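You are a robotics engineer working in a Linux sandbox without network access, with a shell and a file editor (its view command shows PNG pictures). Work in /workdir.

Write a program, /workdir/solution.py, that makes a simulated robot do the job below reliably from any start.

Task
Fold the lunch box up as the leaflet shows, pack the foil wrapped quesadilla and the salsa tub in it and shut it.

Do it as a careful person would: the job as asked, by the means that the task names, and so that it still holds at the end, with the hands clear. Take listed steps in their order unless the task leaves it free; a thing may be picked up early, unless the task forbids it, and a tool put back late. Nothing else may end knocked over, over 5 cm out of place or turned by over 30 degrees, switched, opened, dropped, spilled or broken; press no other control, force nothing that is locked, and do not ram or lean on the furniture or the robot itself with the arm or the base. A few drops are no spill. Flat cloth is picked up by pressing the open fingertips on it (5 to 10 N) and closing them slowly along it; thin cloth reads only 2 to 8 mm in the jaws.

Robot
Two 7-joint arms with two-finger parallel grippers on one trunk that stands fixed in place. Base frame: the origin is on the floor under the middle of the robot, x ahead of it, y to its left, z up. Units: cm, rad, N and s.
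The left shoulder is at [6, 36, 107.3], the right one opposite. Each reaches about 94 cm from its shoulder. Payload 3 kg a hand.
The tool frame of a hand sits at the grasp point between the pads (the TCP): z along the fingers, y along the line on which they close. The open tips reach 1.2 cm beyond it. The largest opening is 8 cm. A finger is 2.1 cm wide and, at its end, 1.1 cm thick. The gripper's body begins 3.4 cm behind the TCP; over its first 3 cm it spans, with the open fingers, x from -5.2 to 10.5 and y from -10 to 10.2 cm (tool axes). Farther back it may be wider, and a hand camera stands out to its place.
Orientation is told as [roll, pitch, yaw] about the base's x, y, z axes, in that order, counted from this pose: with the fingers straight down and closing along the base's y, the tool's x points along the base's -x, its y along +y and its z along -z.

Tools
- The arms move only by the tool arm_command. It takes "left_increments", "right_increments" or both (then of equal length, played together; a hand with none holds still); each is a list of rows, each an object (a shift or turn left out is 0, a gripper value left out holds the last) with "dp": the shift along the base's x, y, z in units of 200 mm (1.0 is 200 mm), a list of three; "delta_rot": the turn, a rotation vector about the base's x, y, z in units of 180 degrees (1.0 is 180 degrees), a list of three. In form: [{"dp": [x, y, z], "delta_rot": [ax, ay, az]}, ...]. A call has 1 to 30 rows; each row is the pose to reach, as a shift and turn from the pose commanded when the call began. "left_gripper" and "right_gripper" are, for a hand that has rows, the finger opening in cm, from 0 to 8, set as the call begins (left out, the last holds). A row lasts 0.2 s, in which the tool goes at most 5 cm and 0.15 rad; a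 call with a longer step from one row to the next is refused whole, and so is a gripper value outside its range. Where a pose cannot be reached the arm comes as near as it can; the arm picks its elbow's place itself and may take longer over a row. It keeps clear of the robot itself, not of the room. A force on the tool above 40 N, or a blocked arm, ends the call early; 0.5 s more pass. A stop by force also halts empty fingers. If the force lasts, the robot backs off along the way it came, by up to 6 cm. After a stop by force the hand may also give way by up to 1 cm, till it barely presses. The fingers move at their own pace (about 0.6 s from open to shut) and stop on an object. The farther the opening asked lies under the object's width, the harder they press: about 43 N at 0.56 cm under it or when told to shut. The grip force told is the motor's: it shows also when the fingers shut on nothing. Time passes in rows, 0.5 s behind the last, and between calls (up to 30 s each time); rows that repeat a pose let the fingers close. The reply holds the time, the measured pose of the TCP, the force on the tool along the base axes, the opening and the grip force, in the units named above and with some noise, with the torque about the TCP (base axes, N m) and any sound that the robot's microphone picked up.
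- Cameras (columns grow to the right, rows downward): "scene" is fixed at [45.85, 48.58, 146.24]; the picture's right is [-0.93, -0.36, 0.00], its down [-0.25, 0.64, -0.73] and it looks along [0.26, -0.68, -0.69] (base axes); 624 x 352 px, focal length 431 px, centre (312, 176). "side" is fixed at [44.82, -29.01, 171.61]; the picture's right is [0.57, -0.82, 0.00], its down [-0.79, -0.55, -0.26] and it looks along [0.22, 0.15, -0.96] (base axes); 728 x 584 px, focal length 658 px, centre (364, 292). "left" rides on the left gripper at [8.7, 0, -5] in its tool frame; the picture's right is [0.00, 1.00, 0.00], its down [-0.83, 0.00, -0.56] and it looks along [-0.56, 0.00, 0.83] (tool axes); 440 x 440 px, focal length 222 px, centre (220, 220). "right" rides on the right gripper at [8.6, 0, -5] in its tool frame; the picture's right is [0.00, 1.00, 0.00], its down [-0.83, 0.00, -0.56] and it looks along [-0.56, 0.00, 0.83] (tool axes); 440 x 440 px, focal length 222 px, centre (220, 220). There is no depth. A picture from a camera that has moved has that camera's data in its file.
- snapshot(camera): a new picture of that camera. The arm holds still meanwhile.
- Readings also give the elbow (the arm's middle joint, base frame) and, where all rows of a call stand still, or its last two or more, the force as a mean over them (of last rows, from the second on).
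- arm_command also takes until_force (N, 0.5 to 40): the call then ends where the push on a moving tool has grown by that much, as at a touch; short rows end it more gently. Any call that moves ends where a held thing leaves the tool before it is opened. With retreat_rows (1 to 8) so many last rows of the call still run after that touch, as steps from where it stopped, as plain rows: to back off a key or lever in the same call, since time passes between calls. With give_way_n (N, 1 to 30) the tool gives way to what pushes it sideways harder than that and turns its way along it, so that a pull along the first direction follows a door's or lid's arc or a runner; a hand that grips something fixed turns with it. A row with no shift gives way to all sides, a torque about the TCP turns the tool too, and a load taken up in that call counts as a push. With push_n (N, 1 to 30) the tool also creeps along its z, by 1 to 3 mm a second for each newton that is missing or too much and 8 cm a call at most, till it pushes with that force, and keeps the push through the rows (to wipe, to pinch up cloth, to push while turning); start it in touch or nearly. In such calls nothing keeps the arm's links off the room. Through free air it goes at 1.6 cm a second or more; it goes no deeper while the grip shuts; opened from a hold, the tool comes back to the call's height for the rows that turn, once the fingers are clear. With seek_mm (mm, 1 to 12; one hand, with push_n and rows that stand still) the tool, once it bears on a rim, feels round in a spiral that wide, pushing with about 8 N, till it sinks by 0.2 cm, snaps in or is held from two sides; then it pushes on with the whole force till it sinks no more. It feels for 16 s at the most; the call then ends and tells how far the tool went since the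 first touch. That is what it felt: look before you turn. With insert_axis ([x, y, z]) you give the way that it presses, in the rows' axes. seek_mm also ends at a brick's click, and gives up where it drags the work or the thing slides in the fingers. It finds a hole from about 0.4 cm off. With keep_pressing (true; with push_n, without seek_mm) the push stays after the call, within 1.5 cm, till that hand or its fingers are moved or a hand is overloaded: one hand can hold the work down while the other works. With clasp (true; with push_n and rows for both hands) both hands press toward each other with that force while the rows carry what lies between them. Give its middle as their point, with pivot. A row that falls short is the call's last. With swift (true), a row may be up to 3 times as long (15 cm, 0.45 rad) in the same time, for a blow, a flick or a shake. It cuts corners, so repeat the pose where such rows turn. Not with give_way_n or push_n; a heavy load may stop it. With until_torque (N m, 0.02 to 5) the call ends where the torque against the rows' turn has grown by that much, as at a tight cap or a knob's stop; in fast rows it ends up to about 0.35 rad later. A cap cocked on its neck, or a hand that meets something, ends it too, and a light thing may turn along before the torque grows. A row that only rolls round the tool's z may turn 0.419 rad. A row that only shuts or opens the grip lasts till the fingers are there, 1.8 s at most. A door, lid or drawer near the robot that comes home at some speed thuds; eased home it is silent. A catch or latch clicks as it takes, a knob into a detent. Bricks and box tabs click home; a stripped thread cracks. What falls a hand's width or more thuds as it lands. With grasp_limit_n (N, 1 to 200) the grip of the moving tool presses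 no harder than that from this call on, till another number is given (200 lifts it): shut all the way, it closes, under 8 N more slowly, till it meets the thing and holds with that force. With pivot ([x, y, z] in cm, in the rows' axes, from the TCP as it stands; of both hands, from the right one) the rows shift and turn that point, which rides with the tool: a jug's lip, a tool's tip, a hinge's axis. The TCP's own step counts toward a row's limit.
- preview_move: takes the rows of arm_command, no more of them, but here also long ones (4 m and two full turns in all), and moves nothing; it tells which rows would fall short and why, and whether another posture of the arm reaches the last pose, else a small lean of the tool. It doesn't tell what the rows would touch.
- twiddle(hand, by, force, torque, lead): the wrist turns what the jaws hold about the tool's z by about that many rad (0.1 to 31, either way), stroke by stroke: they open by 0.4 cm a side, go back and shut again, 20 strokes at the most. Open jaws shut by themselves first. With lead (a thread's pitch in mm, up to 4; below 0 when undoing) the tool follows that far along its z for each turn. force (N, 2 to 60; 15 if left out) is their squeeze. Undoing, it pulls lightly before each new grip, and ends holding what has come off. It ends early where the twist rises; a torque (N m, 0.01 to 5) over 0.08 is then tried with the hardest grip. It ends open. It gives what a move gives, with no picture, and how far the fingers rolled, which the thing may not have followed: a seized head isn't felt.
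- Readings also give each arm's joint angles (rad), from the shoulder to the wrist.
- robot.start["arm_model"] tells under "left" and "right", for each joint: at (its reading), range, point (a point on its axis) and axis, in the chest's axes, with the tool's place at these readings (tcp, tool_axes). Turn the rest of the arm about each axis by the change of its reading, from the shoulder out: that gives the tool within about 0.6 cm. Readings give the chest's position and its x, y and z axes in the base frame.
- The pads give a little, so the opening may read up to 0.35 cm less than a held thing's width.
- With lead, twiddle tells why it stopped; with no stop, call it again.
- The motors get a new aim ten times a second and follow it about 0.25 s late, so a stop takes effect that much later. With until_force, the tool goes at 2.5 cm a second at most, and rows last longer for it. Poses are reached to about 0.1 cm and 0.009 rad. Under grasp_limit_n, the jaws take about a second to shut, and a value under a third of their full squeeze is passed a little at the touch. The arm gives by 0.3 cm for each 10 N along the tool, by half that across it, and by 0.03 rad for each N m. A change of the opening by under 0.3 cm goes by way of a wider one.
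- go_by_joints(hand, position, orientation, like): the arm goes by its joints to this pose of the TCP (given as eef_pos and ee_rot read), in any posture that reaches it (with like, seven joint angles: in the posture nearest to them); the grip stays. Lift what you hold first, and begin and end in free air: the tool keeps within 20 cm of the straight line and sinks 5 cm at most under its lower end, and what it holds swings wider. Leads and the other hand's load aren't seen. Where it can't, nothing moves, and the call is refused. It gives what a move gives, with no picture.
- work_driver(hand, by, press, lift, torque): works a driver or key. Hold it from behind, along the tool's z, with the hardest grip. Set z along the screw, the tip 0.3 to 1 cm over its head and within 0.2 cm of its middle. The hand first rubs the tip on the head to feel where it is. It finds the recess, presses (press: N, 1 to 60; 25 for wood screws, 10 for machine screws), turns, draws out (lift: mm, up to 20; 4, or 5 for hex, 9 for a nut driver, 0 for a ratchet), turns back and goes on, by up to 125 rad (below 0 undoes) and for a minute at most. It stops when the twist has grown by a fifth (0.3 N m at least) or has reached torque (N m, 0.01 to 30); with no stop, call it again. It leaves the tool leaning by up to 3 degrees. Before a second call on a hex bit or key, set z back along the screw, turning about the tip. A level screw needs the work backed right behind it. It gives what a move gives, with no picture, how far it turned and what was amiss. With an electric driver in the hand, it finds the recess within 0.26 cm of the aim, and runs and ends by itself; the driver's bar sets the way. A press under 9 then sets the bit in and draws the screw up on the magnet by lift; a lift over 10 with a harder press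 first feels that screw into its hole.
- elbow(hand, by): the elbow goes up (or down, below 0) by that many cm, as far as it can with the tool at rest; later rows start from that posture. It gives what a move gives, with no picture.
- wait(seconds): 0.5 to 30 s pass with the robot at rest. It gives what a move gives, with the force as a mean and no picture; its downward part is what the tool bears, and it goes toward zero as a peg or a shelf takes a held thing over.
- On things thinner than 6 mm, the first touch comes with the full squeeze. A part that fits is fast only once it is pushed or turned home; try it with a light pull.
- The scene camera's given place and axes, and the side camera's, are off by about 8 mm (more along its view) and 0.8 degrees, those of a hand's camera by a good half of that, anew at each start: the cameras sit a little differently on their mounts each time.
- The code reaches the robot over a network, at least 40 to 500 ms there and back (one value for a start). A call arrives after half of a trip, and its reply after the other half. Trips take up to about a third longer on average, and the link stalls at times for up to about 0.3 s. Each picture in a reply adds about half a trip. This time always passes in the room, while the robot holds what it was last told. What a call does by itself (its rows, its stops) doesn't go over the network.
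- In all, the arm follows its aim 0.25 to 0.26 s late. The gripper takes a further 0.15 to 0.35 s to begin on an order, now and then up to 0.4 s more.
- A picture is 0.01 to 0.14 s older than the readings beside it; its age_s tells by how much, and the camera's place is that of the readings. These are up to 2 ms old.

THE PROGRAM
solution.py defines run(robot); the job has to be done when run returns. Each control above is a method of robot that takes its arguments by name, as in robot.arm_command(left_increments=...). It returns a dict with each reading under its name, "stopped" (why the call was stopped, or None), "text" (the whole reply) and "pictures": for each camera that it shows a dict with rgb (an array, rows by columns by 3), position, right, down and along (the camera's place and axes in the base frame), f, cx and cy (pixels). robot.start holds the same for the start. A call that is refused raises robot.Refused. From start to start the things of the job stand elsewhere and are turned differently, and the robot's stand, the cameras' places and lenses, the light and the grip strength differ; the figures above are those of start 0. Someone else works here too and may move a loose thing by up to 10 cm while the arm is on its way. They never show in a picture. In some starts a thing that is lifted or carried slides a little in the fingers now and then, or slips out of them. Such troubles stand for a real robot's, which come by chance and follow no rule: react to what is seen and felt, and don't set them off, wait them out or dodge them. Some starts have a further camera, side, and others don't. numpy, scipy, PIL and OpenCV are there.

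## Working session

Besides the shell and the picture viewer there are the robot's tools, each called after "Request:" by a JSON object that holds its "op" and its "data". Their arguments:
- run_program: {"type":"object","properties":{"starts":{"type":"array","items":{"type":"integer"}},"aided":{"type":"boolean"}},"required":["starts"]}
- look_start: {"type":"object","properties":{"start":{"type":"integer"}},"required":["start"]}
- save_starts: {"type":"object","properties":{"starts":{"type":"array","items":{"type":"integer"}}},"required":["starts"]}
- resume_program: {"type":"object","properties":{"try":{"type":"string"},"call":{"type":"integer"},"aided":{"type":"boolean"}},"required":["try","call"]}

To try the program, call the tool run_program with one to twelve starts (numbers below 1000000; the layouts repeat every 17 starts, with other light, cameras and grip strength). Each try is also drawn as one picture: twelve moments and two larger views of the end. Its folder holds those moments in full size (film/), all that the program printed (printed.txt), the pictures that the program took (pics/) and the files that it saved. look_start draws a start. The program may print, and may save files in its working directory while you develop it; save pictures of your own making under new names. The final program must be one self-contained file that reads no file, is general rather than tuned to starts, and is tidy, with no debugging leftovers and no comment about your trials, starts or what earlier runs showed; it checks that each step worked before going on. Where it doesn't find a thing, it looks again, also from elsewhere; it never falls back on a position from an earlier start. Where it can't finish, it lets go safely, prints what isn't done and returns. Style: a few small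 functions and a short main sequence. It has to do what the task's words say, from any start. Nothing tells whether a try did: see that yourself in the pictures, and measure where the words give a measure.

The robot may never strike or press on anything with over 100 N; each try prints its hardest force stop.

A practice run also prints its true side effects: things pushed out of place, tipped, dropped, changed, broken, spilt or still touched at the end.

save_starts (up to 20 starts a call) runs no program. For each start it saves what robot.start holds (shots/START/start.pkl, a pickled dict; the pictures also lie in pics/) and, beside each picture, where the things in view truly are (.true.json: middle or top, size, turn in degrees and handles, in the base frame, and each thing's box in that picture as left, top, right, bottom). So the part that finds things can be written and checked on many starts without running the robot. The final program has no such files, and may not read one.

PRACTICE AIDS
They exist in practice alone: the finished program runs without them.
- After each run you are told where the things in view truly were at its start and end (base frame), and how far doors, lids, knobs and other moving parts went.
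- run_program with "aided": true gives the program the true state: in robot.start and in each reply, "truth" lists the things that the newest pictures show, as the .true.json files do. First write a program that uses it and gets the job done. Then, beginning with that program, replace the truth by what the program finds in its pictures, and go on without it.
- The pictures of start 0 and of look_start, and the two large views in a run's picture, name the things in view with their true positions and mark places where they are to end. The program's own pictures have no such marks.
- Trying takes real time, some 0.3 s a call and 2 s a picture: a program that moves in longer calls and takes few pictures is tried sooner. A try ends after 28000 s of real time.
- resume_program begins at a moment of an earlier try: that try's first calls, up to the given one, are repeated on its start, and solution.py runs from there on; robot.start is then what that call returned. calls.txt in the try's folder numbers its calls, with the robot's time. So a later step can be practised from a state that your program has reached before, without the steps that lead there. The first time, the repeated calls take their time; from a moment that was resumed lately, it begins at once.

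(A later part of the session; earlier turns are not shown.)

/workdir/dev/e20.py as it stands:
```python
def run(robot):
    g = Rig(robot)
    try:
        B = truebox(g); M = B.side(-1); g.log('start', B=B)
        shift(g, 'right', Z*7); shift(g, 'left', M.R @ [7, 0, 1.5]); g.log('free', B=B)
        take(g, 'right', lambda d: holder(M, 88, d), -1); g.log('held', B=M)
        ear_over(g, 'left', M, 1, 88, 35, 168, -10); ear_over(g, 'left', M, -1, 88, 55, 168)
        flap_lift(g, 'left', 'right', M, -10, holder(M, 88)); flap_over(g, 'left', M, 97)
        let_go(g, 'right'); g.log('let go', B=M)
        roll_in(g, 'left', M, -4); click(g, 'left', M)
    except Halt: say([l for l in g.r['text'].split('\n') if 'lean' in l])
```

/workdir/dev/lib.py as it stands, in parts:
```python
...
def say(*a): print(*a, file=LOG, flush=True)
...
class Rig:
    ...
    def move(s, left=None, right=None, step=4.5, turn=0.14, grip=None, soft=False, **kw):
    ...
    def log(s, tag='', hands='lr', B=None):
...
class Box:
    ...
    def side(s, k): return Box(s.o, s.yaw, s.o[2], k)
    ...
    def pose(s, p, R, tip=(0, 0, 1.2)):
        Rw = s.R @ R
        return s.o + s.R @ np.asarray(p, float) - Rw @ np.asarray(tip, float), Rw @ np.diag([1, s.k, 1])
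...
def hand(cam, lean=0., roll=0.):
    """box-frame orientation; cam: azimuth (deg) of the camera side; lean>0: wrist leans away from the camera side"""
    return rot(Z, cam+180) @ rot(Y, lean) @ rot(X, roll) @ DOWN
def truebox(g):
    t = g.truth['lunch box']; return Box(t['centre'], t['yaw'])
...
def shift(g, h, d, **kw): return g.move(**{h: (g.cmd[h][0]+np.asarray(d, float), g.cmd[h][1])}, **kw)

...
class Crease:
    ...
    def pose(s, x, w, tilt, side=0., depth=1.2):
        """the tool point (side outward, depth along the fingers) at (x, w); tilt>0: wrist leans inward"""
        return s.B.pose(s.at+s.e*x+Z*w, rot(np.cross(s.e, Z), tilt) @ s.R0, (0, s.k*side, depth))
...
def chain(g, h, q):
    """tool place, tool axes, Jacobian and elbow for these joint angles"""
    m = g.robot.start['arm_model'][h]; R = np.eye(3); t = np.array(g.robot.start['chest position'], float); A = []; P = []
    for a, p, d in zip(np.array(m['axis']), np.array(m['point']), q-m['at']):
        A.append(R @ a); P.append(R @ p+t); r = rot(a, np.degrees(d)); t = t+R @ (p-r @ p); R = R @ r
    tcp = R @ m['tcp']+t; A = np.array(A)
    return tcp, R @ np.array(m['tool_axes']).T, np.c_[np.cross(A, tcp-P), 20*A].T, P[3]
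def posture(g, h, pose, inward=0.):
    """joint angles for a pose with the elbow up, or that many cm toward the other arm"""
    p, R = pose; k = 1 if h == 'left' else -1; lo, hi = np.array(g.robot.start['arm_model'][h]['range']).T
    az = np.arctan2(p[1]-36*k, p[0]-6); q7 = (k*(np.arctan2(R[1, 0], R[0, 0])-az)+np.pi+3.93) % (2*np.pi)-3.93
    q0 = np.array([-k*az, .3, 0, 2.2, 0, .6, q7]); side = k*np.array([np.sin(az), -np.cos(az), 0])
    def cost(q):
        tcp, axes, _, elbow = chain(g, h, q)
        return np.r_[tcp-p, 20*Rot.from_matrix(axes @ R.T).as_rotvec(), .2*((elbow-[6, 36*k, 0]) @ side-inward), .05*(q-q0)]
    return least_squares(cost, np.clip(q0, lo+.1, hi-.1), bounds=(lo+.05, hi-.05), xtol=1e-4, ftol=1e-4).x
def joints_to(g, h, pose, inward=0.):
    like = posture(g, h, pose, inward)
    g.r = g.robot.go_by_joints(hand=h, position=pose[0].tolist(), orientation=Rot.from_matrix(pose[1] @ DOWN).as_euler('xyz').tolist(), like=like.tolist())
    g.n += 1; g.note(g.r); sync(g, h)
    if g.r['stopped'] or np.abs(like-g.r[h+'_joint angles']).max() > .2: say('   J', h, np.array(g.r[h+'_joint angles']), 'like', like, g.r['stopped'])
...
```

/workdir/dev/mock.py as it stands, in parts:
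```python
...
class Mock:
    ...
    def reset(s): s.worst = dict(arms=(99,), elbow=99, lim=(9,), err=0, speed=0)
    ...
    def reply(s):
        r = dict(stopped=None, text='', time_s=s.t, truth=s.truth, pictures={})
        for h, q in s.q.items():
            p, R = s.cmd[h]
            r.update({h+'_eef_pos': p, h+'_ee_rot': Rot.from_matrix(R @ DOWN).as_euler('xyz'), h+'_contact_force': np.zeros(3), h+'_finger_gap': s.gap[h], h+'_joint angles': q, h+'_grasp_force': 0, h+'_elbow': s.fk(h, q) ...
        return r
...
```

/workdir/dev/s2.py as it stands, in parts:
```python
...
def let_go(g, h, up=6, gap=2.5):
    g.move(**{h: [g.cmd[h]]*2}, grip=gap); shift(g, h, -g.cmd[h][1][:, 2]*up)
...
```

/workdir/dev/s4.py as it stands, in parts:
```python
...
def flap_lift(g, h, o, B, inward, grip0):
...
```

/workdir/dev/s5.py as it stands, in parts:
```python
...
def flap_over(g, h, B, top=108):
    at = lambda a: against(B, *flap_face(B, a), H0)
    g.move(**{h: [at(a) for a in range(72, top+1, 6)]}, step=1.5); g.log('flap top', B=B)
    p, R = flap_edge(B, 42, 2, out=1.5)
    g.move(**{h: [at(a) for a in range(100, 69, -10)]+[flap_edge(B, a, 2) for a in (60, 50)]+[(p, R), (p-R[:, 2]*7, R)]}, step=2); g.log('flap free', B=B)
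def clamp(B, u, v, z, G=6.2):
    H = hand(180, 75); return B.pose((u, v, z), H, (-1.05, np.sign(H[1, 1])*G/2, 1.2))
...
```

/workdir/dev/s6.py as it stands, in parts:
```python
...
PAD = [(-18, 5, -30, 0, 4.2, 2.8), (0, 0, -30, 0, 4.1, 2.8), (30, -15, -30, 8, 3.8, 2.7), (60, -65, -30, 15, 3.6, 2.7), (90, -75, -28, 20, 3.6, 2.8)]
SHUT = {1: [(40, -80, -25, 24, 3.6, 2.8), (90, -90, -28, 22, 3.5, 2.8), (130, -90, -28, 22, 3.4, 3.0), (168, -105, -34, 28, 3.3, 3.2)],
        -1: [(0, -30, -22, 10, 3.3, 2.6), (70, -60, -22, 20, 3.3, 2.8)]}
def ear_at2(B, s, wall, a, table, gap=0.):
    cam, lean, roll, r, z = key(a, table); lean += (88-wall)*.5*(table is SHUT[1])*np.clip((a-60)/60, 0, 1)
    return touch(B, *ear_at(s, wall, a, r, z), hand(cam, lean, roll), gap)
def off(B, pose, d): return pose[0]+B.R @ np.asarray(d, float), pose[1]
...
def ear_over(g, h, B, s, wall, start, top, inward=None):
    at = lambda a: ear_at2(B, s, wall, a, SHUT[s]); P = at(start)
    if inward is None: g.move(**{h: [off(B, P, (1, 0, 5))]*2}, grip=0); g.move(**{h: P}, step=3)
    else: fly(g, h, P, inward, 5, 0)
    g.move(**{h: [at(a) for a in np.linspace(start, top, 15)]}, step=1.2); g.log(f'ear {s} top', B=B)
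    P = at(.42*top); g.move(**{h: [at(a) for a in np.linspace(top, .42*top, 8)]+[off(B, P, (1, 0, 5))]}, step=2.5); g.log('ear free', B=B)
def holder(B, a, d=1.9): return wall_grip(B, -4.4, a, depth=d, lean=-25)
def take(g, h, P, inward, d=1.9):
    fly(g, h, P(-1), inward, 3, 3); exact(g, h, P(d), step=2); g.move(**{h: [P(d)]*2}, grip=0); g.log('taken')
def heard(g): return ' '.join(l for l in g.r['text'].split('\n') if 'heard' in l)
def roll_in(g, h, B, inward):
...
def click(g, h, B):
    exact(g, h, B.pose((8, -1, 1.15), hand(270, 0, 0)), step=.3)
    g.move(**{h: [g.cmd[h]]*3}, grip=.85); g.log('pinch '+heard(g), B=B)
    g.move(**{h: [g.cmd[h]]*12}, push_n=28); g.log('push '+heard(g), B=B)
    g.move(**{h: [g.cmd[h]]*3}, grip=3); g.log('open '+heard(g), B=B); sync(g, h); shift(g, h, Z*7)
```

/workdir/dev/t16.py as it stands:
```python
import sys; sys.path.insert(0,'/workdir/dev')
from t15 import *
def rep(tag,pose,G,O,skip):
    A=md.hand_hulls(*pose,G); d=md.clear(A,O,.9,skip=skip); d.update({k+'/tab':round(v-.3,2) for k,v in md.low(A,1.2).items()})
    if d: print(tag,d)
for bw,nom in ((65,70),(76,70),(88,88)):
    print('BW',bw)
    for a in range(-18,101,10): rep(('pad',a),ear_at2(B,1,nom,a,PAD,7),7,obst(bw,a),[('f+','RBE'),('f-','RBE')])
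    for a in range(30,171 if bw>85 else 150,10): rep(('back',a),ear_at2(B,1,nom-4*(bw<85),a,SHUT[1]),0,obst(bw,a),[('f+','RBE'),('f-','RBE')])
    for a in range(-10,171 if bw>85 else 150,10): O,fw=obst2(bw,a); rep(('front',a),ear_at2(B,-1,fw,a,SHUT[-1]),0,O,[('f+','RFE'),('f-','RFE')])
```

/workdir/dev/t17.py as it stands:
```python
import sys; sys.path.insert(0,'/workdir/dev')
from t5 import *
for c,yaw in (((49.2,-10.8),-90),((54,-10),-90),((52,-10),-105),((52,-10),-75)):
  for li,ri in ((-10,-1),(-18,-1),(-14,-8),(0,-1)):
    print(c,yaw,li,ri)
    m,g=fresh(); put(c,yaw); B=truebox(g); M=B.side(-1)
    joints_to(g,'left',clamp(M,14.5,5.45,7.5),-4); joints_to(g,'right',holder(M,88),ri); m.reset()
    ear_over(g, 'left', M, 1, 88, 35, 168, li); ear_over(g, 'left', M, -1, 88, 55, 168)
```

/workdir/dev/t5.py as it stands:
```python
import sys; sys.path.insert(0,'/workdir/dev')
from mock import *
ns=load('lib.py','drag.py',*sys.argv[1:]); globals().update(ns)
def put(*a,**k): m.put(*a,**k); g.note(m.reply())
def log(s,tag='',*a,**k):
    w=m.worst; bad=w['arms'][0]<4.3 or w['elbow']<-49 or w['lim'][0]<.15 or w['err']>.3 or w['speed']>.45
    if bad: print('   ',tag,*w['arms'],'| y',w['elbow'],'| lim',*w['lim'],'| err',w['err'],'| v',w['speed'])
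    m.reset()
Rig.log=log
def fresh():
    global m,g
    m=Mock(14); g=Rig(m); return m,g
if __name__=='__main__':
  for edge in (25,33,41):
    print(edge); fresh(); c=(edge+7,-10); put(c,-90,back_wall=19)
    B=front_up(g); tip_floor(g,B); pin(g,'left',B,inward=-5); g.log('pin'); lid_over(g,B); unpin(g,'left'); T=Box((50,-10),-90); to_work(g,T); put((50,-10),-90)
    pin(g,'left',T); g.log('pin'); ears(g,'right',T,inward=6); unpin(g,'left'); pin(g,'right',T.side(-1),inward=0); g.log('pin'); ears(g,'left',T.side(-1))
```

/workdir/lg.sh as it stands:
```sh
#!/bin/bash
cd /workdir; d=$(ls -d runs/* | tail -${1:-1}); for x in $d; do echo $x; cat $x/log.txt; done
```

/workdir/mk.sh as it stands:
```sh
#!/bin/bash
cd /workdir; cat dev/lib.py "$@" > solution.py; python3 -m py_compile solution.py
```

```bash
cd /workdir; python3 - <<'E'
s=open('dev/s6.py').read()
a=s.index('SHUT = {1:'); b=s.index('\n',a)
s=s[:a]+"SHUT = {1: [(40, -80, -31, 12, 3.6, 2.8), (80, -88, -31, 14, 3.5, 2.8), (120, -95, -26, 20, 3.3, 3.0), (168, -98, -23, 23, 3.1, 3.0)],"+s[b:]
s=s.replace("(88-wall)*.5*","(88-wall)*.35*")
open('dev/s6.py','w').write(s)
E
python3 dev/t16.py s2.py s3.py s4.py s5.py s6.py | grep -v "pad\|front"; sed -i 's/for c,yaw in .*/for c,yaw in (((49.2,-10.8),-90),):/; s/for li,ri in .*/for li,ri in ((-5,-1),(-10,-1),(-14,-1)):/' dev/t17.py;  python3 dev/t17.py s2.py s3.py s4.py s5.py s6.py e20.py
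```

```text
BW 65
BW 76
('back', 30) {'bbox/RLW': 0.24}
('back', 40) {'bbox/RLW': 0.24}
('back', 50) {'bbox/RLW': 0.7}
('back', 120) {'bbox/RLW': 0.87}
('back', 130) {'bbox/RLW': 0.68}
('back', 140) {'bbox/LID': 0.62, 'bbox/RLW': 0.53}
BW 88
('back', 30) {'body/RLW': 0.81, 'bbox/RLW': 0.3}
('back', 40) {'bbox/RLW': 0.14}
('back', 50) {'bbox/RLW': -0.0}
('back', 60) {'bbox/RLW': 0.46}
('back', 70) {'bbox/RLW': 0.85}
('back', 90) {'f+/RFE': 0.72}
('back', 100) {'f+/RFE': 0.82, 'f-/RFE': 0.82}
('back', 110) {'f+/RFE': 0.77, 'f-/RFE': 0.77}
('back', 120) {'f+/RFE': 0.84, 'f-/RFE': 0.84}
('back', 130) {'bbox/RLW': 0.83}
('back', 140) {'bbox/LID': 0.72, 'bbox/RLW': 0.63}
('back', 150) {'bbox/LID': 0.38, 'bbox/RLW': 0.34}
('back', 160) {'bbox/LID': -0.06, 'bbox/RLW': -0.15}
('back', 170) {'f+/BW': 0.62, 'f-/BW': 0.59, 'bbox/LID': -0.47, 'bbox/RLW': -0.47, 'cam/FW': 0.48, 'cam/RFE': 0.68}
(49.2, -10.8) -90 -5 -1
    ear 1 top 3.7 hand l7 | y -39.5 | lim 0.0 l 6 | err 0 | v 0.11
    ear free 3.7 hand l7 | y -39.5 | lim 0.01 l 6 | err 0 | v 0.06
(49.2, -10.8) -90 -10 -1
    ear 1 top 3.7 hand l7 | y -39.5 | lim 0.01 l 6 | err 0 | v 0.15
    ear free 3.7 hand l7 | y -39.5 | lim 0.01 l 6 | err 0 | v 0.06
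(49.2, -10.8) -90 -14 -1
    ear 1 top 3.7 hand l7 | y -39.5 | lim 0.01 l 7 | err 0 | v 0.09
    ear free 3.7 hand l7 | y -39.5 | lim 0.01 l 7 | err 0 | v 0.05
```

```bash
cd /workdir; cat > dev/t19.py <<'E'
import sys; sys.path.insert(0,'/workdir/dev')
from t5 import *
for c,yaw in (((49.2,-10.8),-90),((55,-12),-90),((52,-12),-115)):
  m,g=fresh(); put(c,yaw); B=truebox(g); M=B.side(-1); print(c,yaw)
  for a in (40,80,120,168):
    P=ear_at2(M,1,88,a,SHUT[1])
    for li in (-20,-10,0,10):
        q=posture(g,'left',P,li); t=chain(g,'left',q); print(a,li,q,round(np.linalg.norm(t[0]-P[0]),2),t[3])
print(np.array(m.M['left']['range']).T)
E
python3 dev/t19.py s2.py s3.py s4.py s5.py s6.py
```

```text
(49.2, -10.8) -90
40 -20 [-0.36  0.91  0.86  2.12 -2.15  0.46  1.93] 0.0 [ 34.7   40.   122.41]
40 -10 [ 0.18  0.78  0.61  2.22  0.83 -0.53 -0.59] 0.12 [ 31.75  26.41 124.98]
40 0 [ 0.6   0.66  0.08  2.32  0.23 -0.43  0.17] 0.0 [ 27.07  20.85 127.16]
40 10 [ 1.17  0.81 -0.7   2.23 -0.78 -0.53  1.38] 0.02 [ 21.62  12.95 124.39]
80 -20 [-0.41  0.99  0.99  2.18 -2.16  0.67  2.03] 0.1 [ 35.35  41.11 120.74]
80 -10 [ 0.38  0.73  0.49  2.24  0.85 -0.53 -0.34] 0.25 [ 29.22  22.6  125.99]
80 0 [ 0.61  0.68  0.23  2.3   0.64 -0.5  -0.03] 0.0 [ 26.42  19.5  126.76]
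80 10 [ 1.24  0.76 -0.62  2.33 -0.45 -0.46  1.24] 0.0 [ 19.24  12.47 125.69]
120 -20 [ 0.2   0.82  0.72  2.15  1.01 -0.53 -0.49] 0.41 [ 31.78  25.23 124.25]
120 -10 [ 0.31  0.79  0.62  2.17  0.96 -0.53 -0.38] 0.13 [ 30.45  23.29 124.86]
120 0 [ 0.66  0.67  0.17  2.28  0.51 -0.41  0.24] 0.0 [ 25.58  18.87 127.08]
120 10 [ 1.28  0.81 -0.72  2.21 -0.84 -0.48  1.78] 0.0 [ 18.95  11.42 124.5 ]
168 -20 [-0.35  1.12  1.01  2.03 -2.02  0.61  2.03] 0.15 [ 36.94  39.74 117.13]
168 -10 [ 0.25  0.88  0.71  2.01  1.12 -0.53 -0.56] 0.06 [ 32.13  23.74 122.64]
168 0 [ 0.7   0.69  0.09  2.2   0.3  -0.33  0.5 ] 0.0 [ 25.81  18.36 126.38]
168 10 [ 1.22  0.86 -0.71  2.06 -1.02 -0.49  2.03] 0.07 [ 20.59  11.39 123.08]
(55, -12) -90
40 -20 [-0.34  1.02  0.86  1.94 -2.02  0.46  1.71] 0.0 [ 36.18  39.98 119.19]
40 -10 [ 0.11  0.93  0.73  1.92  1.15 -0.53 -1.07] 0.05 [ 34.31  27.38 121.16]
40 0 [ 0.57  0.73  0.05  2.14  0.18 -0.31  0.18] 0.0 [ 28.7   20.94 125.35]
40 10 [ 1.1   0.95 -0.76  1.92 -1.15 -0.53  1.8 ] 0.02 [ 24.42  12.69 120.89]
80 -20 [-0.3   1.    0.9   2.   -2.07  0.56  1.94] 0.0 [ 36.03  38.67 119.91]
80 -10 [ 0.01  0.8   0.55  1.95 -1.91  0.31  2.03] 0.23 [ 33.5   31.39 124.35]
80 0 [ 0.56  0.76  0.25  2.08  0.83 -0.39 -0.28] 0.0 [ 28.18  19.59 124.81]
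80 10 [ 1.18  0.89 -0.73  2.04 -0.96 -0.44  1.76] 0.0 [ 21.89  11.85 122.52]
120 -20 [-0.26  1.03  0.89  1.94 -1.98  0.51  2.  ] 0.0 [ 36.42  37.33 119.18]
120 -10 [ 0.13  0.8   0.44  1.9  -1.72  0.19  2.03] 0.29 [ 33.15  28.94 124.07]
120 0 [ 0.61  0.75  0.21  2.06  0.76 -0.3  -0.06] 0.0 [ 27.45  18.86 125.01]
120 10 [ 1.14  0.89 -0.69  1.95 -1.11 -0.45  2.03] 0.12 [ 22.72  12.19 122.17]
168 -20 [-0.22  1.1   0.89  1.84 -1.9   0.48  1.95] 0.0 [ 37.17  36.41 117.11]
168 -10 [ 0.23  0.84  0.35  1.81 -1.61  0.1   2.03] 0.1 [ 33.32  26.82 122.71]
168 0 [ 0.67  0.77  0.03  2.03  0.1  -0.21  0.64] 0.0 [ 27.65  18.46 124.38]
168 10 [ 1.14  0.84 -0.35  1.8   1.69  0.11 -0.63] 0.0 [ 20.65  11.19 122.71]
(52, -12) -115
40 -20 [-0.27  1.1   0.79  1.82 -1.56  0.21  0.88] 0.0 [ 37.24  38.64 116.53]
40 -10 [ 0.14  0.84  0.41  2.   -0.29 -0.13 -0.02] 0.0 [ 33.92  28.78 122.67]
40 0 [ 0.57  0.77  0.13  1.82  1.44  0.1  -1.44] 0.0 [ 28.86  20.13 124.42]
40 10 [ 1.1   0.84 -0.49  1.83  1.74  0.44 -1.43] 0.0 [ 22.3   12.51 123.12]
80 -20 [-0.25  1.04  0.78  1.87 -1.84  0.23  1.33] 0.0 [ 36.77  37.87 118.16]
80 -10 [ 0.11  0.92  0.75  1.89  1.27 -0.33 -1.43] 0.0 [ 34.03  27.39 121.73]
80 0 [ 0.59  0.75  0.17  1.83  1.79  0.01 -1.64] 0.0 [ 27.93  19.49 125.02]
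80 10 [ 1.14  0.79 -0.45  1.89  1.88  0.33 -1.42] 0.0 [ 20.78  12.37 124.35]
120 -20 [-0.21  1.04  0.78  1.88 -1.66  0.21  1.31] 0.0 [ 36.82  36.6  118.15]
120 -10 [ 0.24  0.81  0.29  2.   -0.86 -0.16  0.85] 0.0 [ 32.88  26.87 123.49]
120 0 [ 0.64  0.73  0.15  1.88  1.54  0.06 -1.22] 0.0 [ 27.01  18.8  125.48]
120 10 [ 1.19  0.79 -0.47  1.89  1.77  0.39 -1.16] 0.0 [ 19.76  11.81 124.42]
168 -20 [-0.17  1.1   0.8   1.82 -1.49  0.24  1.21] 0.0 [ 37.34  35.34 116.54]
168 -10 [ 0.24  0.84  0.42  1.98 -0.26 -0.09  0.35] 0.0 [ 32.95  25.92 122.8 ]
168 0 [ 0.68  0.76  0.13  1.83  1.33  0.11 -0.93] 0.0 [ 27.02  17.84 124.51]
168 10 [ 1.21  0.84 -0.5   1.82  1.69  0.45 -0.97] 0.0 [ 19.76  10.91 123.07]
[[-2.86 -1.73 -2.86  0.1  -2.86 -0.58 -3.65]
 [ 2.86  1.73  2.86  3.04  2.86  3.12  2.08]]
```

```bash
cd /workdir; cat > dev/t19.py <<'E'
import sys; sys.path.insert(0,'/workdir/dev')
from t5 import *
for c,yaw in (((49.2,-10.8),-90),((54,-12),-90),((52,-12),-110)):
  m,g=fresh(); put(c,yaw); B=truebox(g); M=B.side(-1); print(c,yaw)
  for ri in (-7,-1):
   for li in (-20,-16,-3,0,3):
    joints_to(g,'right',holder(M,88),ri)
    P=ear_at2(M,1,88,40,SHUT[1]); joints_to(g,'left',P,li); q=m.q['left'].copy(); m.reset()
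    g.move(left=[ear_at2(M,1,88,a,SHUT[1]) for a in range(40,170,8)])
    w=m.worst; print(ri,li,q[4:],m.q['left'][4:],*w['arms'],w['elbow'],*w['lim'],w['speed'])
E
python3 dev/t19.py s2.py s3.py s4.py s5.py s6.py
```

```text
(49.2, -10.8) -90
-7 -20 [-2.15  0.46  1.93] [-2.08  0.65  2.05] 3.7 hand l7 -44.9 0.0 l 7 0.06
-7 -16 [ 0.86 -0.57 -0.64] [ 0.94 -0.41 -0.24] 3.7 hand l7 -44.9 0.0 l 6 0.09
-7 -3 [ 0.56 -0.46 -0.21] [ 0.8  -0.37 -0.06] 3.7 hand l7 -44.9 0.05 l 6 0.04
-7 0 [ 0.23 -0.43  0.17] [ 0.43 -0.33  0.36] 3.7 hand l7 -44.9 0.12 l 6 0.05
-7 3 [-0.15 -0.42  0.61] [-0.   -0.32  0.81] 3.7 hand l7 -44.9 0.14 l 6 0.04
-1 -20 [-2.15  0.46  1.93] [-2.08  0.65  2.05] 3.7 hand l7 -39.5 0.0 l 7 0.06
-1 -16 [ 0.86 -0.57 -0.64] [ 0.94 -0.41 -0.24] 3.7 hand l7 -39.5 0.0 l 6 0.09
-1 -3 [ 0.56 -0.46 -0.21] [ 0.8  -0.37 -0.06] 3.7 hand l7 -39.5 0.05 l 6 0.04
-1 0 [ 0.23 -0.43  0.17] [ 0.43 -0.33  0.36] 3.7 hand l7 -39.5 0.12 l 6 0.05
-1 3 [-0.15 -0.42  0.61] [-0.   -0.32  0.81] 3.7 hand l7 -39.5 0.14 l 6 0.04
(54, -12) -90
-7 -20 [-2.04  0.46  1.75] [-1.94  0.53  1.96] 3.7 hand l7 -46.0 0.07 l 7 0.05
-7 -16 [-2.01  0.32  1.87] [-1.89  0.42  2.01] 3.7 hand l7 -46.0 0.0 l 7 0.06
-7 -3 [ 0.8  -0.38 -0.5 ] [ 1.13 -0.24 -0.38] 2.9 l6 fork -46.0 0.12 l 6 0.04
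-7 0 [ 0.22 -0.33  0.15] [ 0.42 -0.23  0.34] 3.7 hand l7 -46.0 0.22 l 6 0.04
-7 3 [-0.53 -0.34  0.95] [-0.39 -0.23  1.14] 3.7 hand l7 -46.0 0.21 l 6 0.04
-1 -20 [-2.04  0.46  1.75] [-1.94  0.53  1.96] 3.7 hand l7 -40.4 0.07 l 7 0.05
-1 -16 [-2.01  0.32  1.87] [-1.89  0.42  2.01] 3.7 hand l7 -40.4 0.0 l 7 0.06
-1 -3 [ 0.8  -0.38 -0.5 ] [ 1.13 -0.24 -0.38] 3.4 l6 l6 -40.4 0.12 l 6 0.04
-1 0 [ 0.22 -0.33  0.15] [ 0.42 -0.23  0.34] 3.7 hand l7 -40.4 0.22 l 6 0.04
-1 3 [-0.53 -0.34  0.95] [-0.39 -0.23  1.14] 3.7 hand l7 -40.4 0.21 l 6 0.04
(52, -12) -110
-7 -20 [-1.73  0.24  1.13] [-1.68  0.33  1.42] 3.7 hand l7 -43.7 0.57 l 7 0.08
-7 -16 [-1.62  0.07  1.17] [-1.54  0.16  1.43] 3.7 hand l7 -43.7 0.43 l 7 0.12
-7 -3 [ 1.47 -0.07 -1.49] [ 1.95 -0.42 -1.92] -2.1 l6 l6 -43.7 0.15 l 6 0.21
-7 0 [ 1.59  0.03 -1.51] [ 1.29 -0.01 -0.87] 0.4 l6 l6 -43.7 0.41 l 6 0.18
-7 3 [ 1.66  0.13 -1.5 ] [ 1.44  0.08 -0.94] 0.0 l6 l6 -43.7 0.57 r 6 0.08
-1 -20 [-1.73  0.24  1.13] [-1.68  0.33  1.42] 3.7 hand l7 -38.8 0.57 l 7 0.08
-1 -16 [-1.62  0.07  1.17] [-1.54  0.16  1.43] 3.7 hand l7 -38.8 0.43 l 7 0.12
-1 -3 [ 1.47 -0.07 -1.49] [ 1.95 -0.42 -1.92] -2.8 l6 fork -38.8 0.15 l 6 0.21
-1 0 [ 1.59  0.03 -1.51] [ 1.29 -0.01 -0.87] -0.3 l6 fork -38.8 0.41 l 6 0.18
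-1 3 [ 1.66  0.13 -1.5 ] [ 1.44  0.08 -0.94] -0.5 l6 l6 -38.8 0.59 r 4 0.08
```

```bash
cd /workdir; python3 - <<'E'
s=open('dev/lib.py').read()
s=s.replace("def posture(g, h, pose, inward=0.):","def posture(g, h, pose, inward=0., bend=.6):").replace("2.2, 0, .6, q7]","2.2, 0, bend, q7]")
s=s.replace("def joints_to(g, h, pose, inward=0.):\n    like = posture(g, h, pose, inward)","def joints_to(g, h, pose, inward=0.):\n    like = posture(g, h, pose, *np.atleast_1d(inward))")
open('dev/lib.py','w').write(s)
E
cat > dev/e20.py <<'E'
def run(robot):
    g = Rig(robot)
    try:
        B = truebox(g); M = B.side(-1); g.log('start', B=B)
        shift(g, 'right', Z*7); shift(g, 'left', M.R @ [7, 0, 1.5]); shift(g, 'left', M.R @ [3, 0, 8]); g.log('free', B=B)
        take(g, 'right', lambda d: holder(M, 88, d), -1); g.log('held', B=M)
        T = Box((54, -11), -90, k=-1); g.move(right=[off(M, holder(M, 88), Z*.3), off(T, holder(T, 88), Z*.3), holder(T, 88)], step=2); M = T; g.log('carried', B=M)
        ear_over(g, 'left', M, 1, 88, 35, 168, (1, -.3)); ear_over(g, 'left', M, -1, 88, 55, 168, -10)
        flap_lift(g, 'left', 'right', M, -10, holder(M, 88)); flap_over(g, 'left', M, 97)
        let_go(g, 'right'); g.log('let go', B=M)
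        roll_in(g, 'left', M, -4); click(g, 'left', M)
    except Halt: say([l for l in g.r['text'].split('\n') if 'lean' in l])
E
cat > dev/t17.py <<'E'
import sys; sys.path.insert(0,'/workdir/dev')
from t5 import *
m,g=fresh(); put((49.2,-10.8),-90); B=truebox(g); M=B.side(-1)
joints_to(g,'left',clamp(M,7.5,5.45,5.5),-4); joints_to(g,'right',B.pose((8,-1,1.15),hand(270,0,0)),2); m.reset(); m.start={**m.start,**m.reply()}; run(m)
E
python3 dev/t17.py s2.py s3.py s4.py s5.py s6.py e20.py; ./mk.sh dev/drag.py dev/s[2-6].py dev/e20.py
```

```text
    ear 1 top 3.7 hand l7 | y -41.3 | lim 0.2 l 6 | err 0 | v 0.07
    ear free 3.7 hand l7 | y -41.3 | lim 0.2 l 6 | err 0 | v 0.05
```

Request:
{"op": "resume_program", "data": {"try": "073_start14", "call": 167, "aided": true}}

```text
start 14: the program ran to its end; ended at 361 s after 31 calls; force stops 1, the hardest at 40 N; side effects: s lid0 is still touched; picture: runs/074_start14/film.png
truly, at the start (base frame, cm): lunch box middle [46.8, -7.0, 74.1], turned -74.0 degrees; foil wrapped quesadilla middle [40.9, -37.6, 74.8], turned -6.0 degrees; lunch box inside top [47.2, -6.9, 74.3], turned -74.0 degrees; salsa tub middle [51.3, -33.1, 75.0], turned -116.0 degrees; lunch box left wall top middle [43.0, 6.3, 74.1], turned to 0.0 degrees (shut 90.0, open 0.0); lunch box left outer wall middle [43.8, 3.5, 74.1], turned to -0.0 degrees (shut 90.0, open 0.0); lunch box left inner wall middle [42.2, 9.0, 74.1], turned to 0.0 degrees (shut 90.0, open 0.0); lunch box left front ear middle [36.6, 0.8, 74.1], turned to -0.0 degrees (shut 90.0, open 0.0); lunch box right inner wall middle [51.4, -22.9, 74.1], turned to 0.0 degrees (shut 90.0, open 0.0); lunch box left back ear middle [51.3, 5.0, 74.1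], turned to 0.0 degrees (shut 90.0, open 0.0); lunch box right wall top middle [50.7, -20.2, 74.1], turned to 0.0 degrees (shut 90.0, open 0.0); lunch box right front ear middle [42.3, -19.0, 74.1], turned to -0.0 degrees (shut 90.0, open 0.0); lunch box front wall middle [39.4, -9.1, 74.1], turned to 0.0 degrees (shut 90.0, open 0.0); green lid middle [41.8, 21.2, 75.2], turned 90.0 degrees; lunch box right outer wall middle [49.9, -17.4, 74.1], turned to -0.0 degrees (shut 90.0, open 0.0); lunch box back wall middle [54.3, -4.8, 74.1], turned to -0.0 degrees (shut 90.0, open 0.0)
truly, at the end (base frame, cm): lunch box middle [54.0, -13.0, 74.1], turned -90.0 degrees; foil wrapped quesadilla middle [40.9, -37.6, 74.8], turned -6.0 degrees; lunch box inside top [54.4, -13.0, 74.3], turned -90.0 degrees; salsa tub middle [52.0, -32.6, 75.0], turned -124.0 degrees; lunch box right wall top middle [54.0, -21.0, 79.3], turned to 88.7 degrees (shut 90.0, open 0.0); lunch box right front ear middle [50.9, -21.0, 76.7], turned to 89.4 degrees (shut 90.0, open 0.0); lunch box front wall middle [48.6, -13.0, 76.7], turned to 87.1 degrees (shut 90.0, open 0.0); lunch box right inner wall middle [54.0, -20.6, 76.8], turned to 90.5 degrees (shut 90.0, open 0.0); lunch box right outer wall middle [54.0, -21.3, 76.7], turned to 89.4 degrees (shut 90.0, open 0.0); lunch box left inner wall middle [54.0, 1.9, 79.2], turned to 1.4 degrees (shut 90.0, open 0.0); red lid middle [51.4, 21.6, 75.2], turned 86.0 degrees; lunch box right back ear middle [57.2, -21.0, 76.8], turned to 89.4 degrees (shut 90.0, open 0.0); lunch box left wall top middle [54.0, -0.2, 77.4], turned to 3.0 degrees (shut 90.0, open 0.0); lunch box right lid wing middle [60.5, -22.0, 84.4], turned to -0.5 degrees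 (shut 90.0, open 0.0); lunch box lid middle [60.5, -13.0, 84.3], turned to -1.3 degrees (shut 90.0, open 0.0); lunch box back wall middle [59.5, -13.0, 76.7], turned to 83.5 degrees (shut 90.0, open 0.0)
truly, parts that move: lunch box left wall top turns from 90 (shut) to 0 (open) degrees: 0 at the start, 0 to 3 on the way, 3 at the end; lunch box left outer wall turns from 90 (shut) to 0 (open) degrees: -0 at the start, -0 to 77.5 on the way, 36 at the end; lunch box left inner wall turns from 90 (shut) to 0 (open) degrees: 0 at the start, 0 to 1.4 on the way, 1.4 at the end; lunch box left front ear turns from 90 (shut) to 0 (open) degrees: -0 at the start, -0 to 149.6 on the way, 80.6 at the end; lunch box right inner wall turns from 90 (shut) to 0 (open) degrees: 0 at the start, 0 to 112.4 on the way, 90.5 at the end; lunch box left back ear turns from 90 (shut) to 0 (open) degrees: 0 at the start, 0 to 139.7 on the way, 75.9 at the end; lunch box right wall top turns from 90 (shut) to 0 (open) degrees: 0 at the start, 0 to 90.9 on the way, 88.7 at the end; lunch box right front ear turns from 90 (shut) to 0 (open) degrees: -0 at the start, -0 to 89.6 on the way, 89.4 at the end
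```

```bash
cd /workdir; ./lg.sh | cut -c1-260
```

```text
runs/074_start14
[0] start: l[-9.02 3.11 5.65] F[0.3 0.2 -1.2] g5.82 r[8.01 -0.85 2.02] F[0.1 -0.8 0.5] g3.05 | BW=88 FW=87 LBE=54 LFE=73 RBE=89 RFE=89 RIW=90 ROW=89 RWT=89 @49.1,-10.8,-90
[3] free: l[-18.98 3.00 14.98] F[-0.5 -1.1 -0.6] g5.82 e[0.04 -0.11 -0.17] 0.3d r[8.10 -0.87 7.91] F[-0.2 -0.1 -0.3] g3.05 e[0.09 -0.02 -1.11] 0.5d | BW=88 FW=87 LBE=54 LFE=73? RBE=89 RFE=89 RIW=90 ROW=89 RWT=89 @49.1,-10.8,-90
[9] taken: l[52.08 8.16 89.04] F[-0.1 -1.0 0.1] g5.82 e[-0.13 -0.06 -0.11] 0.1d r[43.67 -15.61 78.40] F[0.0 1.3 1.5] g0.27 e[-0.02 0.10 0.13] 0.3d | BW=88 FW=87 LBE=54 LFE=73 RBE=89 RFE=89 RIW=90 ROW=89 RWT=89 @49.1,-10.8,-90
[9] held: | BW=88 FW=87 LBE=54 LFE=73 RBE=89 RFE=89 RIW=90 ROW=89 RWT=89 @49.1,-10.8,-90
[10] carried: r[-4.91 -5.45 4.46] F[0.0 -0.2 1.5] g0.27 e[-0.00 -0.04 0.19] 0.4d | BW=88 FW=87 LBE=54 LFE=73 RBE=89 RFE=89 RIW=90 ROW=89 RWT=89 @54.0,-11.1,-90
   J left [ 0.64  0.58 -0.12  2.23 -0.27 -0.26  0.61] like [ 0.68  0.59 -0.2   2.21 -0.49 -0.26  0.83] None
[13] ear 1 top: l[5.56 2.99 4.23] F[1.3 -2.5 0.6] g0.00 r[-4.93 -5.45 4.44] F[-0.3 1.8 1.6] g0.27 e[-0.02 -0.04 0.17] 0.7d | BW=84 FW=87 LBE=140 LFE=73 LLW=8 RBE=89 RFE=89 RIW=90 ROW=89 RWT=89 @54.0,-13.1,-91
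[14] ear free: l[12.22 2.13 8.94] F[0.4 -0.6 -0.3] g0.00 | BW=84 FW=87 LBE=72 LFE=73 LLW=10 RBE=89 RFE=89 RIW=90 ROW=89 RWT=89 @54.0,-13.0,-90
[17] ear -1 top: l[5.94 -2.77 4.02] F[2.3 2.0 0.6] g0.00 e[0.17 0.04 -0.07] 0.3d r[-4.98 -5.50 4.43] F[-1.8 -0.9 0.3] g0.27 e[-0.07 -0.09 0.16] 0.3d | BW=84 FW=87 LBE=72 LFE=150 LLW=10 RBE=89 RFE=89 RIW=90 ROW=89 RWT=89 @53.9,-13.0,-90
[18] ear free: l[12.13 -2.81 8.87] F[-0.3 0.3 1.0] g0.00 e[0.12 0.08 -0.22] 0.3d r[-4.90 -5.45 4.40] F[0.1 0.5 0.5] g0.27 | BW=84 FW=87 LBE=72 LFE=79 LLW=10 RBE=89 RFE=89 RIW=90 ROW=89 RWT=89 @54.0,-13.0,-90
[19] lifted: r[-4.79 -5.46 8.60] F[-0.4 -0.0 -0.1] g0.27 | BW=84 FW=87 LBE=72 LFE=79 LLW=10 RBE=89 RFE=89 RIW=90 ROW=89 RWT=89 @53.9,-12.5,-90 tilt6
[24] level: l[16.59 -3.11 4.88] F[3.2 -0.2 1.0] g0.00 e[0.09 -0.11 0.10] 0.2d r[-4.97 -5.47 4.39] F[-3.1 -0.2 0.9] g0.27 e[-0.06 -0.06 0.12] 0.7d | BW=84 FW=87 LBE=72 LFE=79 LLW=10 LOW=17 RBE=89 RFE=89 RIW=90 ROW=89 RWT=89 @54.0,-13.1,-90
[25] flap 70: l[12.54 -3.12 8.95] F[1.4 0.0 -0.6] g0.00 e[0.03 -0.12 -0.13] 0.1d r[-4.89 -5.44 4.38] F[0.1 -0.5 1.3] g0.27 | BW=84 FW=87 LBE=82 LFE=84 LLW=10 LOW=53 RBE=89 RFE=89 RIW=90 ROW=89 RWT=89 @54.0,-13.0,-90
[26] flap top: l[8.97 -2.94 10.21] F[1.2 -0.2 0.0] g0.00 r[-4.88 -5.44 4.38] F[-2.1 -0.8 5.4] g0.27 | BW=84 FW=87 LBE=87 LFE=88 LLW=10 LOW=78 RBE=89 RFE=89 RIW=90 ROW=89 RWT=89 @54.0,-13.0,-90
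[27] flap free: l[21.80 -2.93 12.25] F[0.2 -0.7 -0.2] g0.00 e[0.19 0.07 -0.10] 0.2d r[-4.87 -5.46 4.38] F[-0.2 0.2 2.2] g0.27 | BW=84 FW=87 LBE=76 LFE=81 LLW=10? LOW=36 RBE=89 RFE=89 RIW=90 ROW=89 RWT=89 @54.0,-13.0,-90
[29] let go: l[21.73 -2.92 12.24] F[-0.1 -0.8 -0.3] g0.00 e[0.12 0.08 -0.11] 0.1d r[-7.51 -5.76 9.82] F[-0.6 -0.3 0.7] g2.47 e[-0.07 -0.16 0.12] 0.1d | BW=84 FW=87 LBE=76? LFE=81 LLW=10? LOW=36? RBE=89 RFE=89 RIW=90 ROW=89 RWT=89 @54.0,-13.0,-90
   STOP stopped in row 2 (left hand): the force on the tool passed its limit at 40 N (the readings are from after the stop); the commanded pose is now the measured one
[31] HALT: l[52.96 11.86 77.58] F[-1.5 -0.5 4.0] g5.03 | BW=84 FW=87 LBE=76? LFE=81? LLW=10? LOW=36 RBE=89 RFE=89 RIW=90 ROW=89 RWT=89 @54.0,-13.0,-90
[]
```

View /workdir/runs/074_start14/film.png

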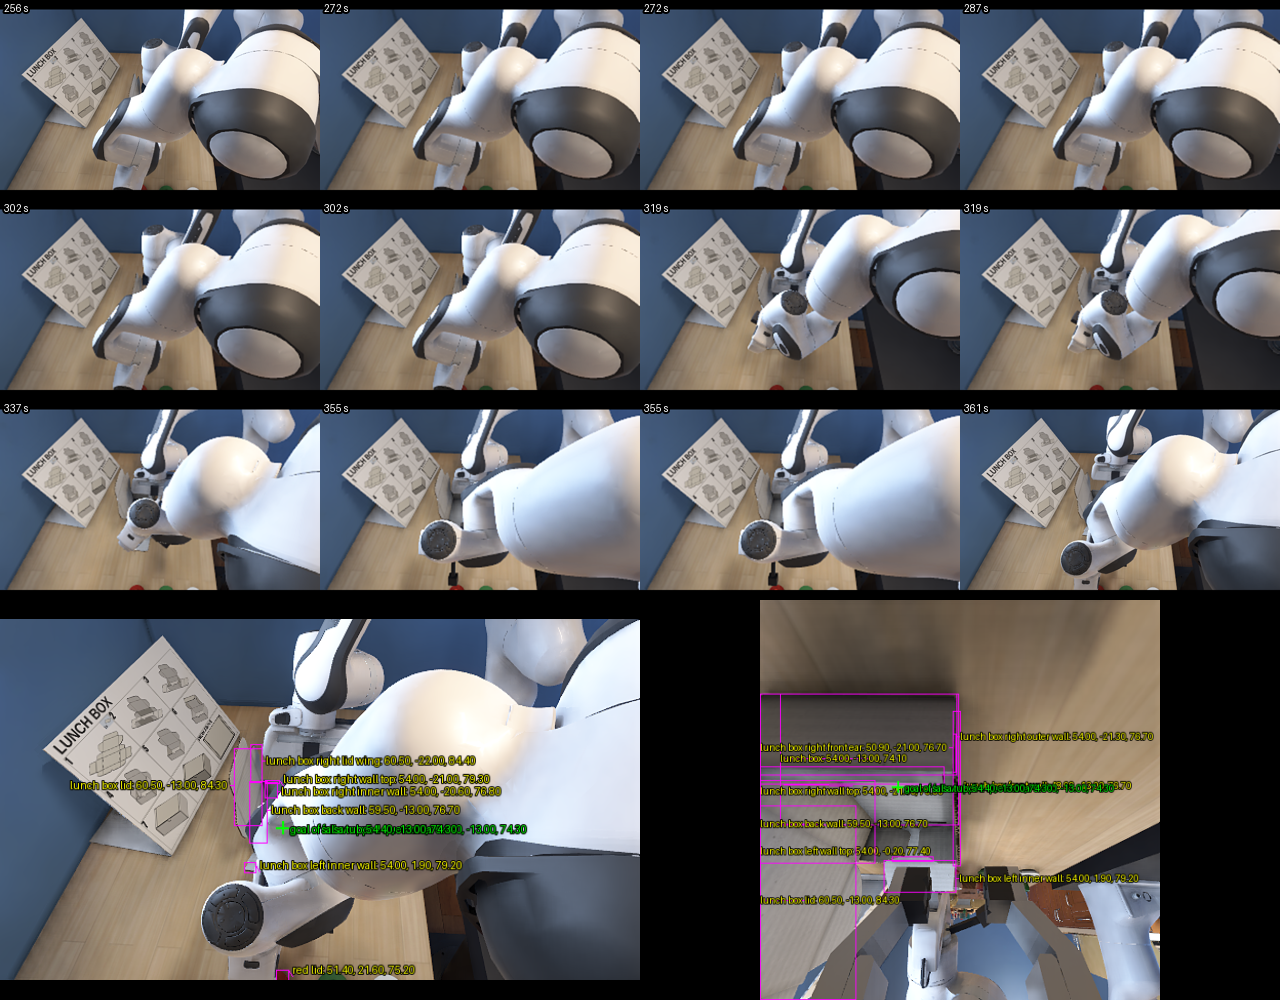

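```bash
cd /workdir; cat runs/074_start14/printed.txt | head; sed -n 168,200p runs/074_start14/calls.txt
```

```text
168 301.9 s arm_command
169 303.0 s arm_command
170 304.1 s arm_command
171 304.9 s arm_command
172 309.0 s go_by_joints
173 309.8 s arm_command
174 310.9 s arm_command
175 311.8 s arm_command
176 313.2 s arm_command
177 314.9 s arm_command
178 318.7 s go_by_joints
179 320.3 s arm_command
180 324.0 s arm_command
181 326.8 s arm_command
182 329.5 s go_by_joints
183 330.6 s arm_command
184 334.2 s arm_command
185 337.1 s arm_command
186 339.0 s arm_command
187 339.8 s arm_command
188 342.3 s go_by_joints
189 343.2 s arm_command
190 344.6 s arm_command
191 346.9 s arm_command
192 348.8 s arm_command
193 350.4 s arm_command
194 353.5 s arm_command
195 355.3 s arm_command
196 356.6 s arm_command
197 359.3 s go_by_joints
198 360.6 s arm_command
```

```bash
cd /workdir; cat > dev/e21.py <<'E'
def run(robot):
    g = Rig(robot)
    try:
        M = Box((54, -11), -90, k=-1); h = 'left'; g.log('start', B=M)
        at = lambda a: ear_at2(M, 1, 88, a, SHUT[1]); P = at(35)
        joints_to(g, h, off(M, P, Z*5), (1, -.3)); g.log('above', B=M)
        g.move(left=P, grip=0); g.log('down', B=M)
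        for a in range(50, 171, 20): g.move(left=[at(a-10), at(a)], step=1.2); g.log(f'{a} gf {g.r["right_grasp_force"]} '+heard(g), B=M)
        P = at(70); g.move(left=[at(a) for a in np.linspace(168, 70, 8)]+[off(M, P, (1, 0, 5))], step=2.5); g.log('free', B=M)
    except Halt: say([l for l in g.r['text'].split('\n') if 'lean' in l])
E
./mk.sh dev/drag.py dev/s[2-6].py dev/e21.py
```

```text
(no output)
```

Request:
{"op": "resume_program", "data": {"try": "074_start14", "call": 177, "aided": true}}

```text
start 14: the program ran to its end; ended at 331 s after 10 calls; force stops 0; side effects: lunch front is still touched; picture: runs/075_start14/film.png
truly, at the start (base frame, cm): lunch box middle [46.8, -7.0, 74.1], turned -74.0 degrees; foil wrapped quesadilla middle [40.9, -37.6, 74.8], turned -6.0 degrees; lunch box inside top [47.2, -6.9, 74.3], turned -74.0 degrees; salsa tub middle [51.3, -33.1, 75.0], turned -116.0 degrees; lunch box left wall top middle [43.0, 6.3, 74.1], turned to 0.0 degrees (shut 90.0, open 0.0); lunch box left outer wall middle [43.8, 3.5, 74.1], turned to -0.0 degrees (shut 90.0, open 0.0); lunch box left inner wall middle [42.2, 9.0, 74.1], turned to 0.0 degrees (shut 90.0, open 0.0); lunch box left front ear middle [36.6, 0.8, 74.1], turned to -0.0 degrees (shut 90.0, open 0.0); lunch box right inner wall middle [51.4, -22.9, 74.1], turned to 0.0 degrees (shut 90.0, open 0.0); lunch box left back ear middle [51.3, 5.0, 74.1], turned to 0.0 degrees (shut 90.0, open 0.0); lunch box right wall top middle [50.7, -20.2, 74.1], turned to 0.0 degrees (shut 90.0, open 0.0); lunch box right front ear middle [42.3, -19.0, 74.1], turned to -0.0 degrees (shut 90.0, open 0.0); lunch box front wall middle [39.4, -9.1, 74.1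], turned to 0.0 degrees (shut 90.0, open 0.0); green lid middle [41.8, 21.2, 75.2], turned 90.0 degrees; lunch box right outer wall middle [49.9, -17.4, 74.1], turned to -0.0 degrees (shut 90.0, open 0.0); lunch box back wall middle [54.3, -4.8, 74.1], turned to -0.0 degrees (shut 90.0, open 0.0)
truly, at the end (base frame, cm): lunch box middle [54.0, -11.2, 74.2], turned -90.0 degrees; foil wrapped quesadilla middle [40.9, -37.6, 74.8], turned -6.0 degrees; lunch box inside top [54.4, -11.2, 74.3], turned -90.0 degrees; salsa tub middle [52.0, -32.6, 75.0], turned -124.0 degrees; lunch box right front ear middle [50.9, -19.2, 76.7], turned to 89.4 degrees (shut 90.0, open 0.0); lunch box front wall middle [48.7, -11.2, 76.7], turned to 87.0 degrees (shut 90.0, open 0.0); lunch box left lid wing middle [58.9, -3.3, 84.6], turned to 67.2 degrees (shut 90.0, open 0.0); lunch box right inner wall middle [54.0, -18.8, 76.8], turned to 90.4 degrees (shut 90.0, open 0.0); lunch box right wall top middle [54.0, -19.2, 79.3], turned to 88.8 degrees (shut 90.0, open 0.0); lunch box right outer wall middle [54.0, -19.5, 76.7], turned to 89.4 degrees (shut 90.0, open 0.0); lunch box left back ear middle [57.4, -2.8, 76.8], turned to 79.9 degrees (shut 90.0, open 0.0); lunch box left front ear middle [50.9, -2.5, 76.7], turned to 73.1 degrees (shut 90.0, open 0.0); lunch box left outer wall middle [54.1, -0.3, 74.2], turned to 0.4 degrees (shut 90.0, open 0.0); lunch box right back ear middle [57.3, -19.2, 76.8], turned to 89.4 degrees (shut 90.0, open 0.0); lunch box left inner wall middle [54.1, 5.4, 74.3], turned to 0.3 degrees (shut 90.0, open 0.0); lunch box back wall middle [59.6, -11.2, 76.7], turned to 83.4 degrees (shut 90.0, open 0.0)
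truly, parts that move: lunch box left wall top turns from 90 (shut) to 0 (open) degrees: 0 at the start, 0 to 0 on the way, 0 at the end; lunch box left outer wall turns from 90 (shut) to 0 (open) degrees: -0 at the start, -0 to 0.4 on the way, 0.4 at the end; lunch box left inner wall turns from 90 (shut) to 0 (open) degrees: 0 at the start, 0 to 0.3 on the way, 0.3 at the end; lunch box left front ear turns from 90 (shut) to 0 (open) degrees: -0 at the start, -0 to 73.1 on the way, 73.1 at the end; lunch box right inner wall turns from 90 (shut) to 0 (open) degrees: 0 at the start, 0 to 90.4 on the way, 90.4 at the end; lunch box left back ear turns from 90 (shut) to 0 (open) degrees: 0 at the start, 0 to 155.8 on the way, 79.9 at the end; lunch box right wall top turns from 90 (shut) to 0 (open) degrees: 0 at the start, 0 to 88.9 on the way, 88.8 at the end; lunch box right front ear turns from 90 (shut) to 0 (open) degrees: -0 at the start, -0 to 89.4 on the way, 89.4 at the end
```

```bash
cd /workdir; ./lg.sh | cut -c1-260
```

```text
runs/075_start14
[0] start: l[19.20 -1.88 15.07] F[-0.3 0.2 -1.2] g5.82 r[-4.87 -5.42 4.45] F[-0.2 1.2 1.4] g0.26 | BW=88 FW=87 LBE=54 LFE=73 RBE=89 RFE=89 RIW=90 ROW=89 RWT=89 @54.1,-11.2,-90
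   J left [ 0.62  0.58 -0.09  2.23 -0.22 -0.25  0.56] like [ 0.68  0.59 -0.2   2.21 -0.49 -0.26  0.83] None
[1] above: l[12.78 4.78 9.02] F[1.8 -0.1 0.4] g5.82 r[-4.94 -5.40 4.50] F[-1.5 1.3 2.2] g0.26 | BW=86 FW=88 LBE=54 LFE=73 LLW=104 RBE=89 RFE=89 RIW=90 ROW=89 RWT=89 @54.1,-11.1,-91 tilt2
[2] down: l[12.42 4.66 3.89] F[1.0 -1.1 2.6] g0.01 e[-0.26 -0.07 -0.07] 0.4d r[-4.94 -5.43 4.43] F[-1.2 0.2 1.3] g0.26 | BW=84 FW=87 LBE=46 LFE=73 LLW=117 RBE=89 RFE=89 RIW=90 ROW=89 RWT=89 @54.1,-11.3,-91
[3] 50 gf 37.3 : l[12.25 3.47 4.00] F[0.7 -1.5 0.3] g0.01 r[-4.90 -5.44 4.44] F[-0.7 0.2 2.3] g0.26 | BW=84 FW=87 LBE=47 LFE=73 LLW=106 RBE=89 RFE=89 RIW=90 ROW=89 RWT=89 @54.1,-11.2,-91
[4] 70 gf 37.0 : l[11.28 1.98 4.10] F[0.8 -0.6 -0.1] g0.01 e[-0.06 -0.16 0.06] 0.3d | BW=84 FW=87 LBE=63 LFE=73 LLW=87 LID=-2 RBE=89 RFE=89 RIW=90 ROW=89 RWT=89 @54.1,-11.2,-91
[5] 90 gf 37.3 : l[9.71 1.20 4.00] F[0.2 -0.1 -0.1] g0.01 e[-0.01 -0.15 -0.12] 0.4d | BW=84 FW=87 LBE=84 LFE=73 LLW=67 RBE=89 RFE=89 RIW=90 ROW=89 RWT=89 @54.0,-11.2,-91
[6] 110 gf 37.4 : l[8.37 1.16 4.01] F[1.4 -0.9 -1.0] g0.01 e[-0.10 -0.06 -0.23] 0.4d | BW=84 FW=87 LBE=103 LFE=73 LLW=72 RBE=89 RFE=89 RIW=90 ROW=89 RWT=89 @54.1,-11.2,-91
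[7] 130 gf 36.6 : l[7.33 1.52 4.12] F[1.3 -1.2 -0.6] g0.01 e[-0.02 0.06 -0.16] 0.4d | BW=84 FW=87 LBE=120 LFE=73 LLW=83 LID=-2 RBE=89 RFE=89 RIW=90 ROW=89 RWT=89 @54.1,-11.3,-91
[8] 150 gf 37.4 : l[6.21 2.06 4.22] F[0.9 -2.1 1.4] g0.01 r[-4.93 -5.38 4.48] F[-0.4 2.0 2.1] g0.26 | BW=84 FW=87 LBE=137 LFE=73 LLW=96 LID=-5 RBE=89 RFE=89 RIW=90 ROW=89 RWT=89 @54.2,-11.3,-91 tilt1
[9] 170 gf 37.3 : l[5.44 3.21 4.42] F[1.9 -3.9 2.6] g0.01 e[-0.11 -0.00 0.20] 0.6d r[-4.90 -5.35 4.54] F[1.2 3.2 3.2] g0.26 | BW=83 FW=86 LBE=156 LFE=73 LLW=105 LID=-14 RBE=89 RFE=89 RIW=90 ROW=89 RWT=89 @54.3,-11.3,-92 tilt1
[10] free: l[12.24 2.04 8.87] F[0.4 -0.3 0.2] g0.01 e[-0.10 -0.10 -0.17] 0.2d r[-4.87 -5.45 4.37] F[-0.7 -0.3 1.6] g0.26 | BW=83 FW=87 LBE=80 LFE=73 LLW=67 RBE=89 RFE=89 RIW=90 ROW=89 RWT=89 @54.0,-11.2,-90
```

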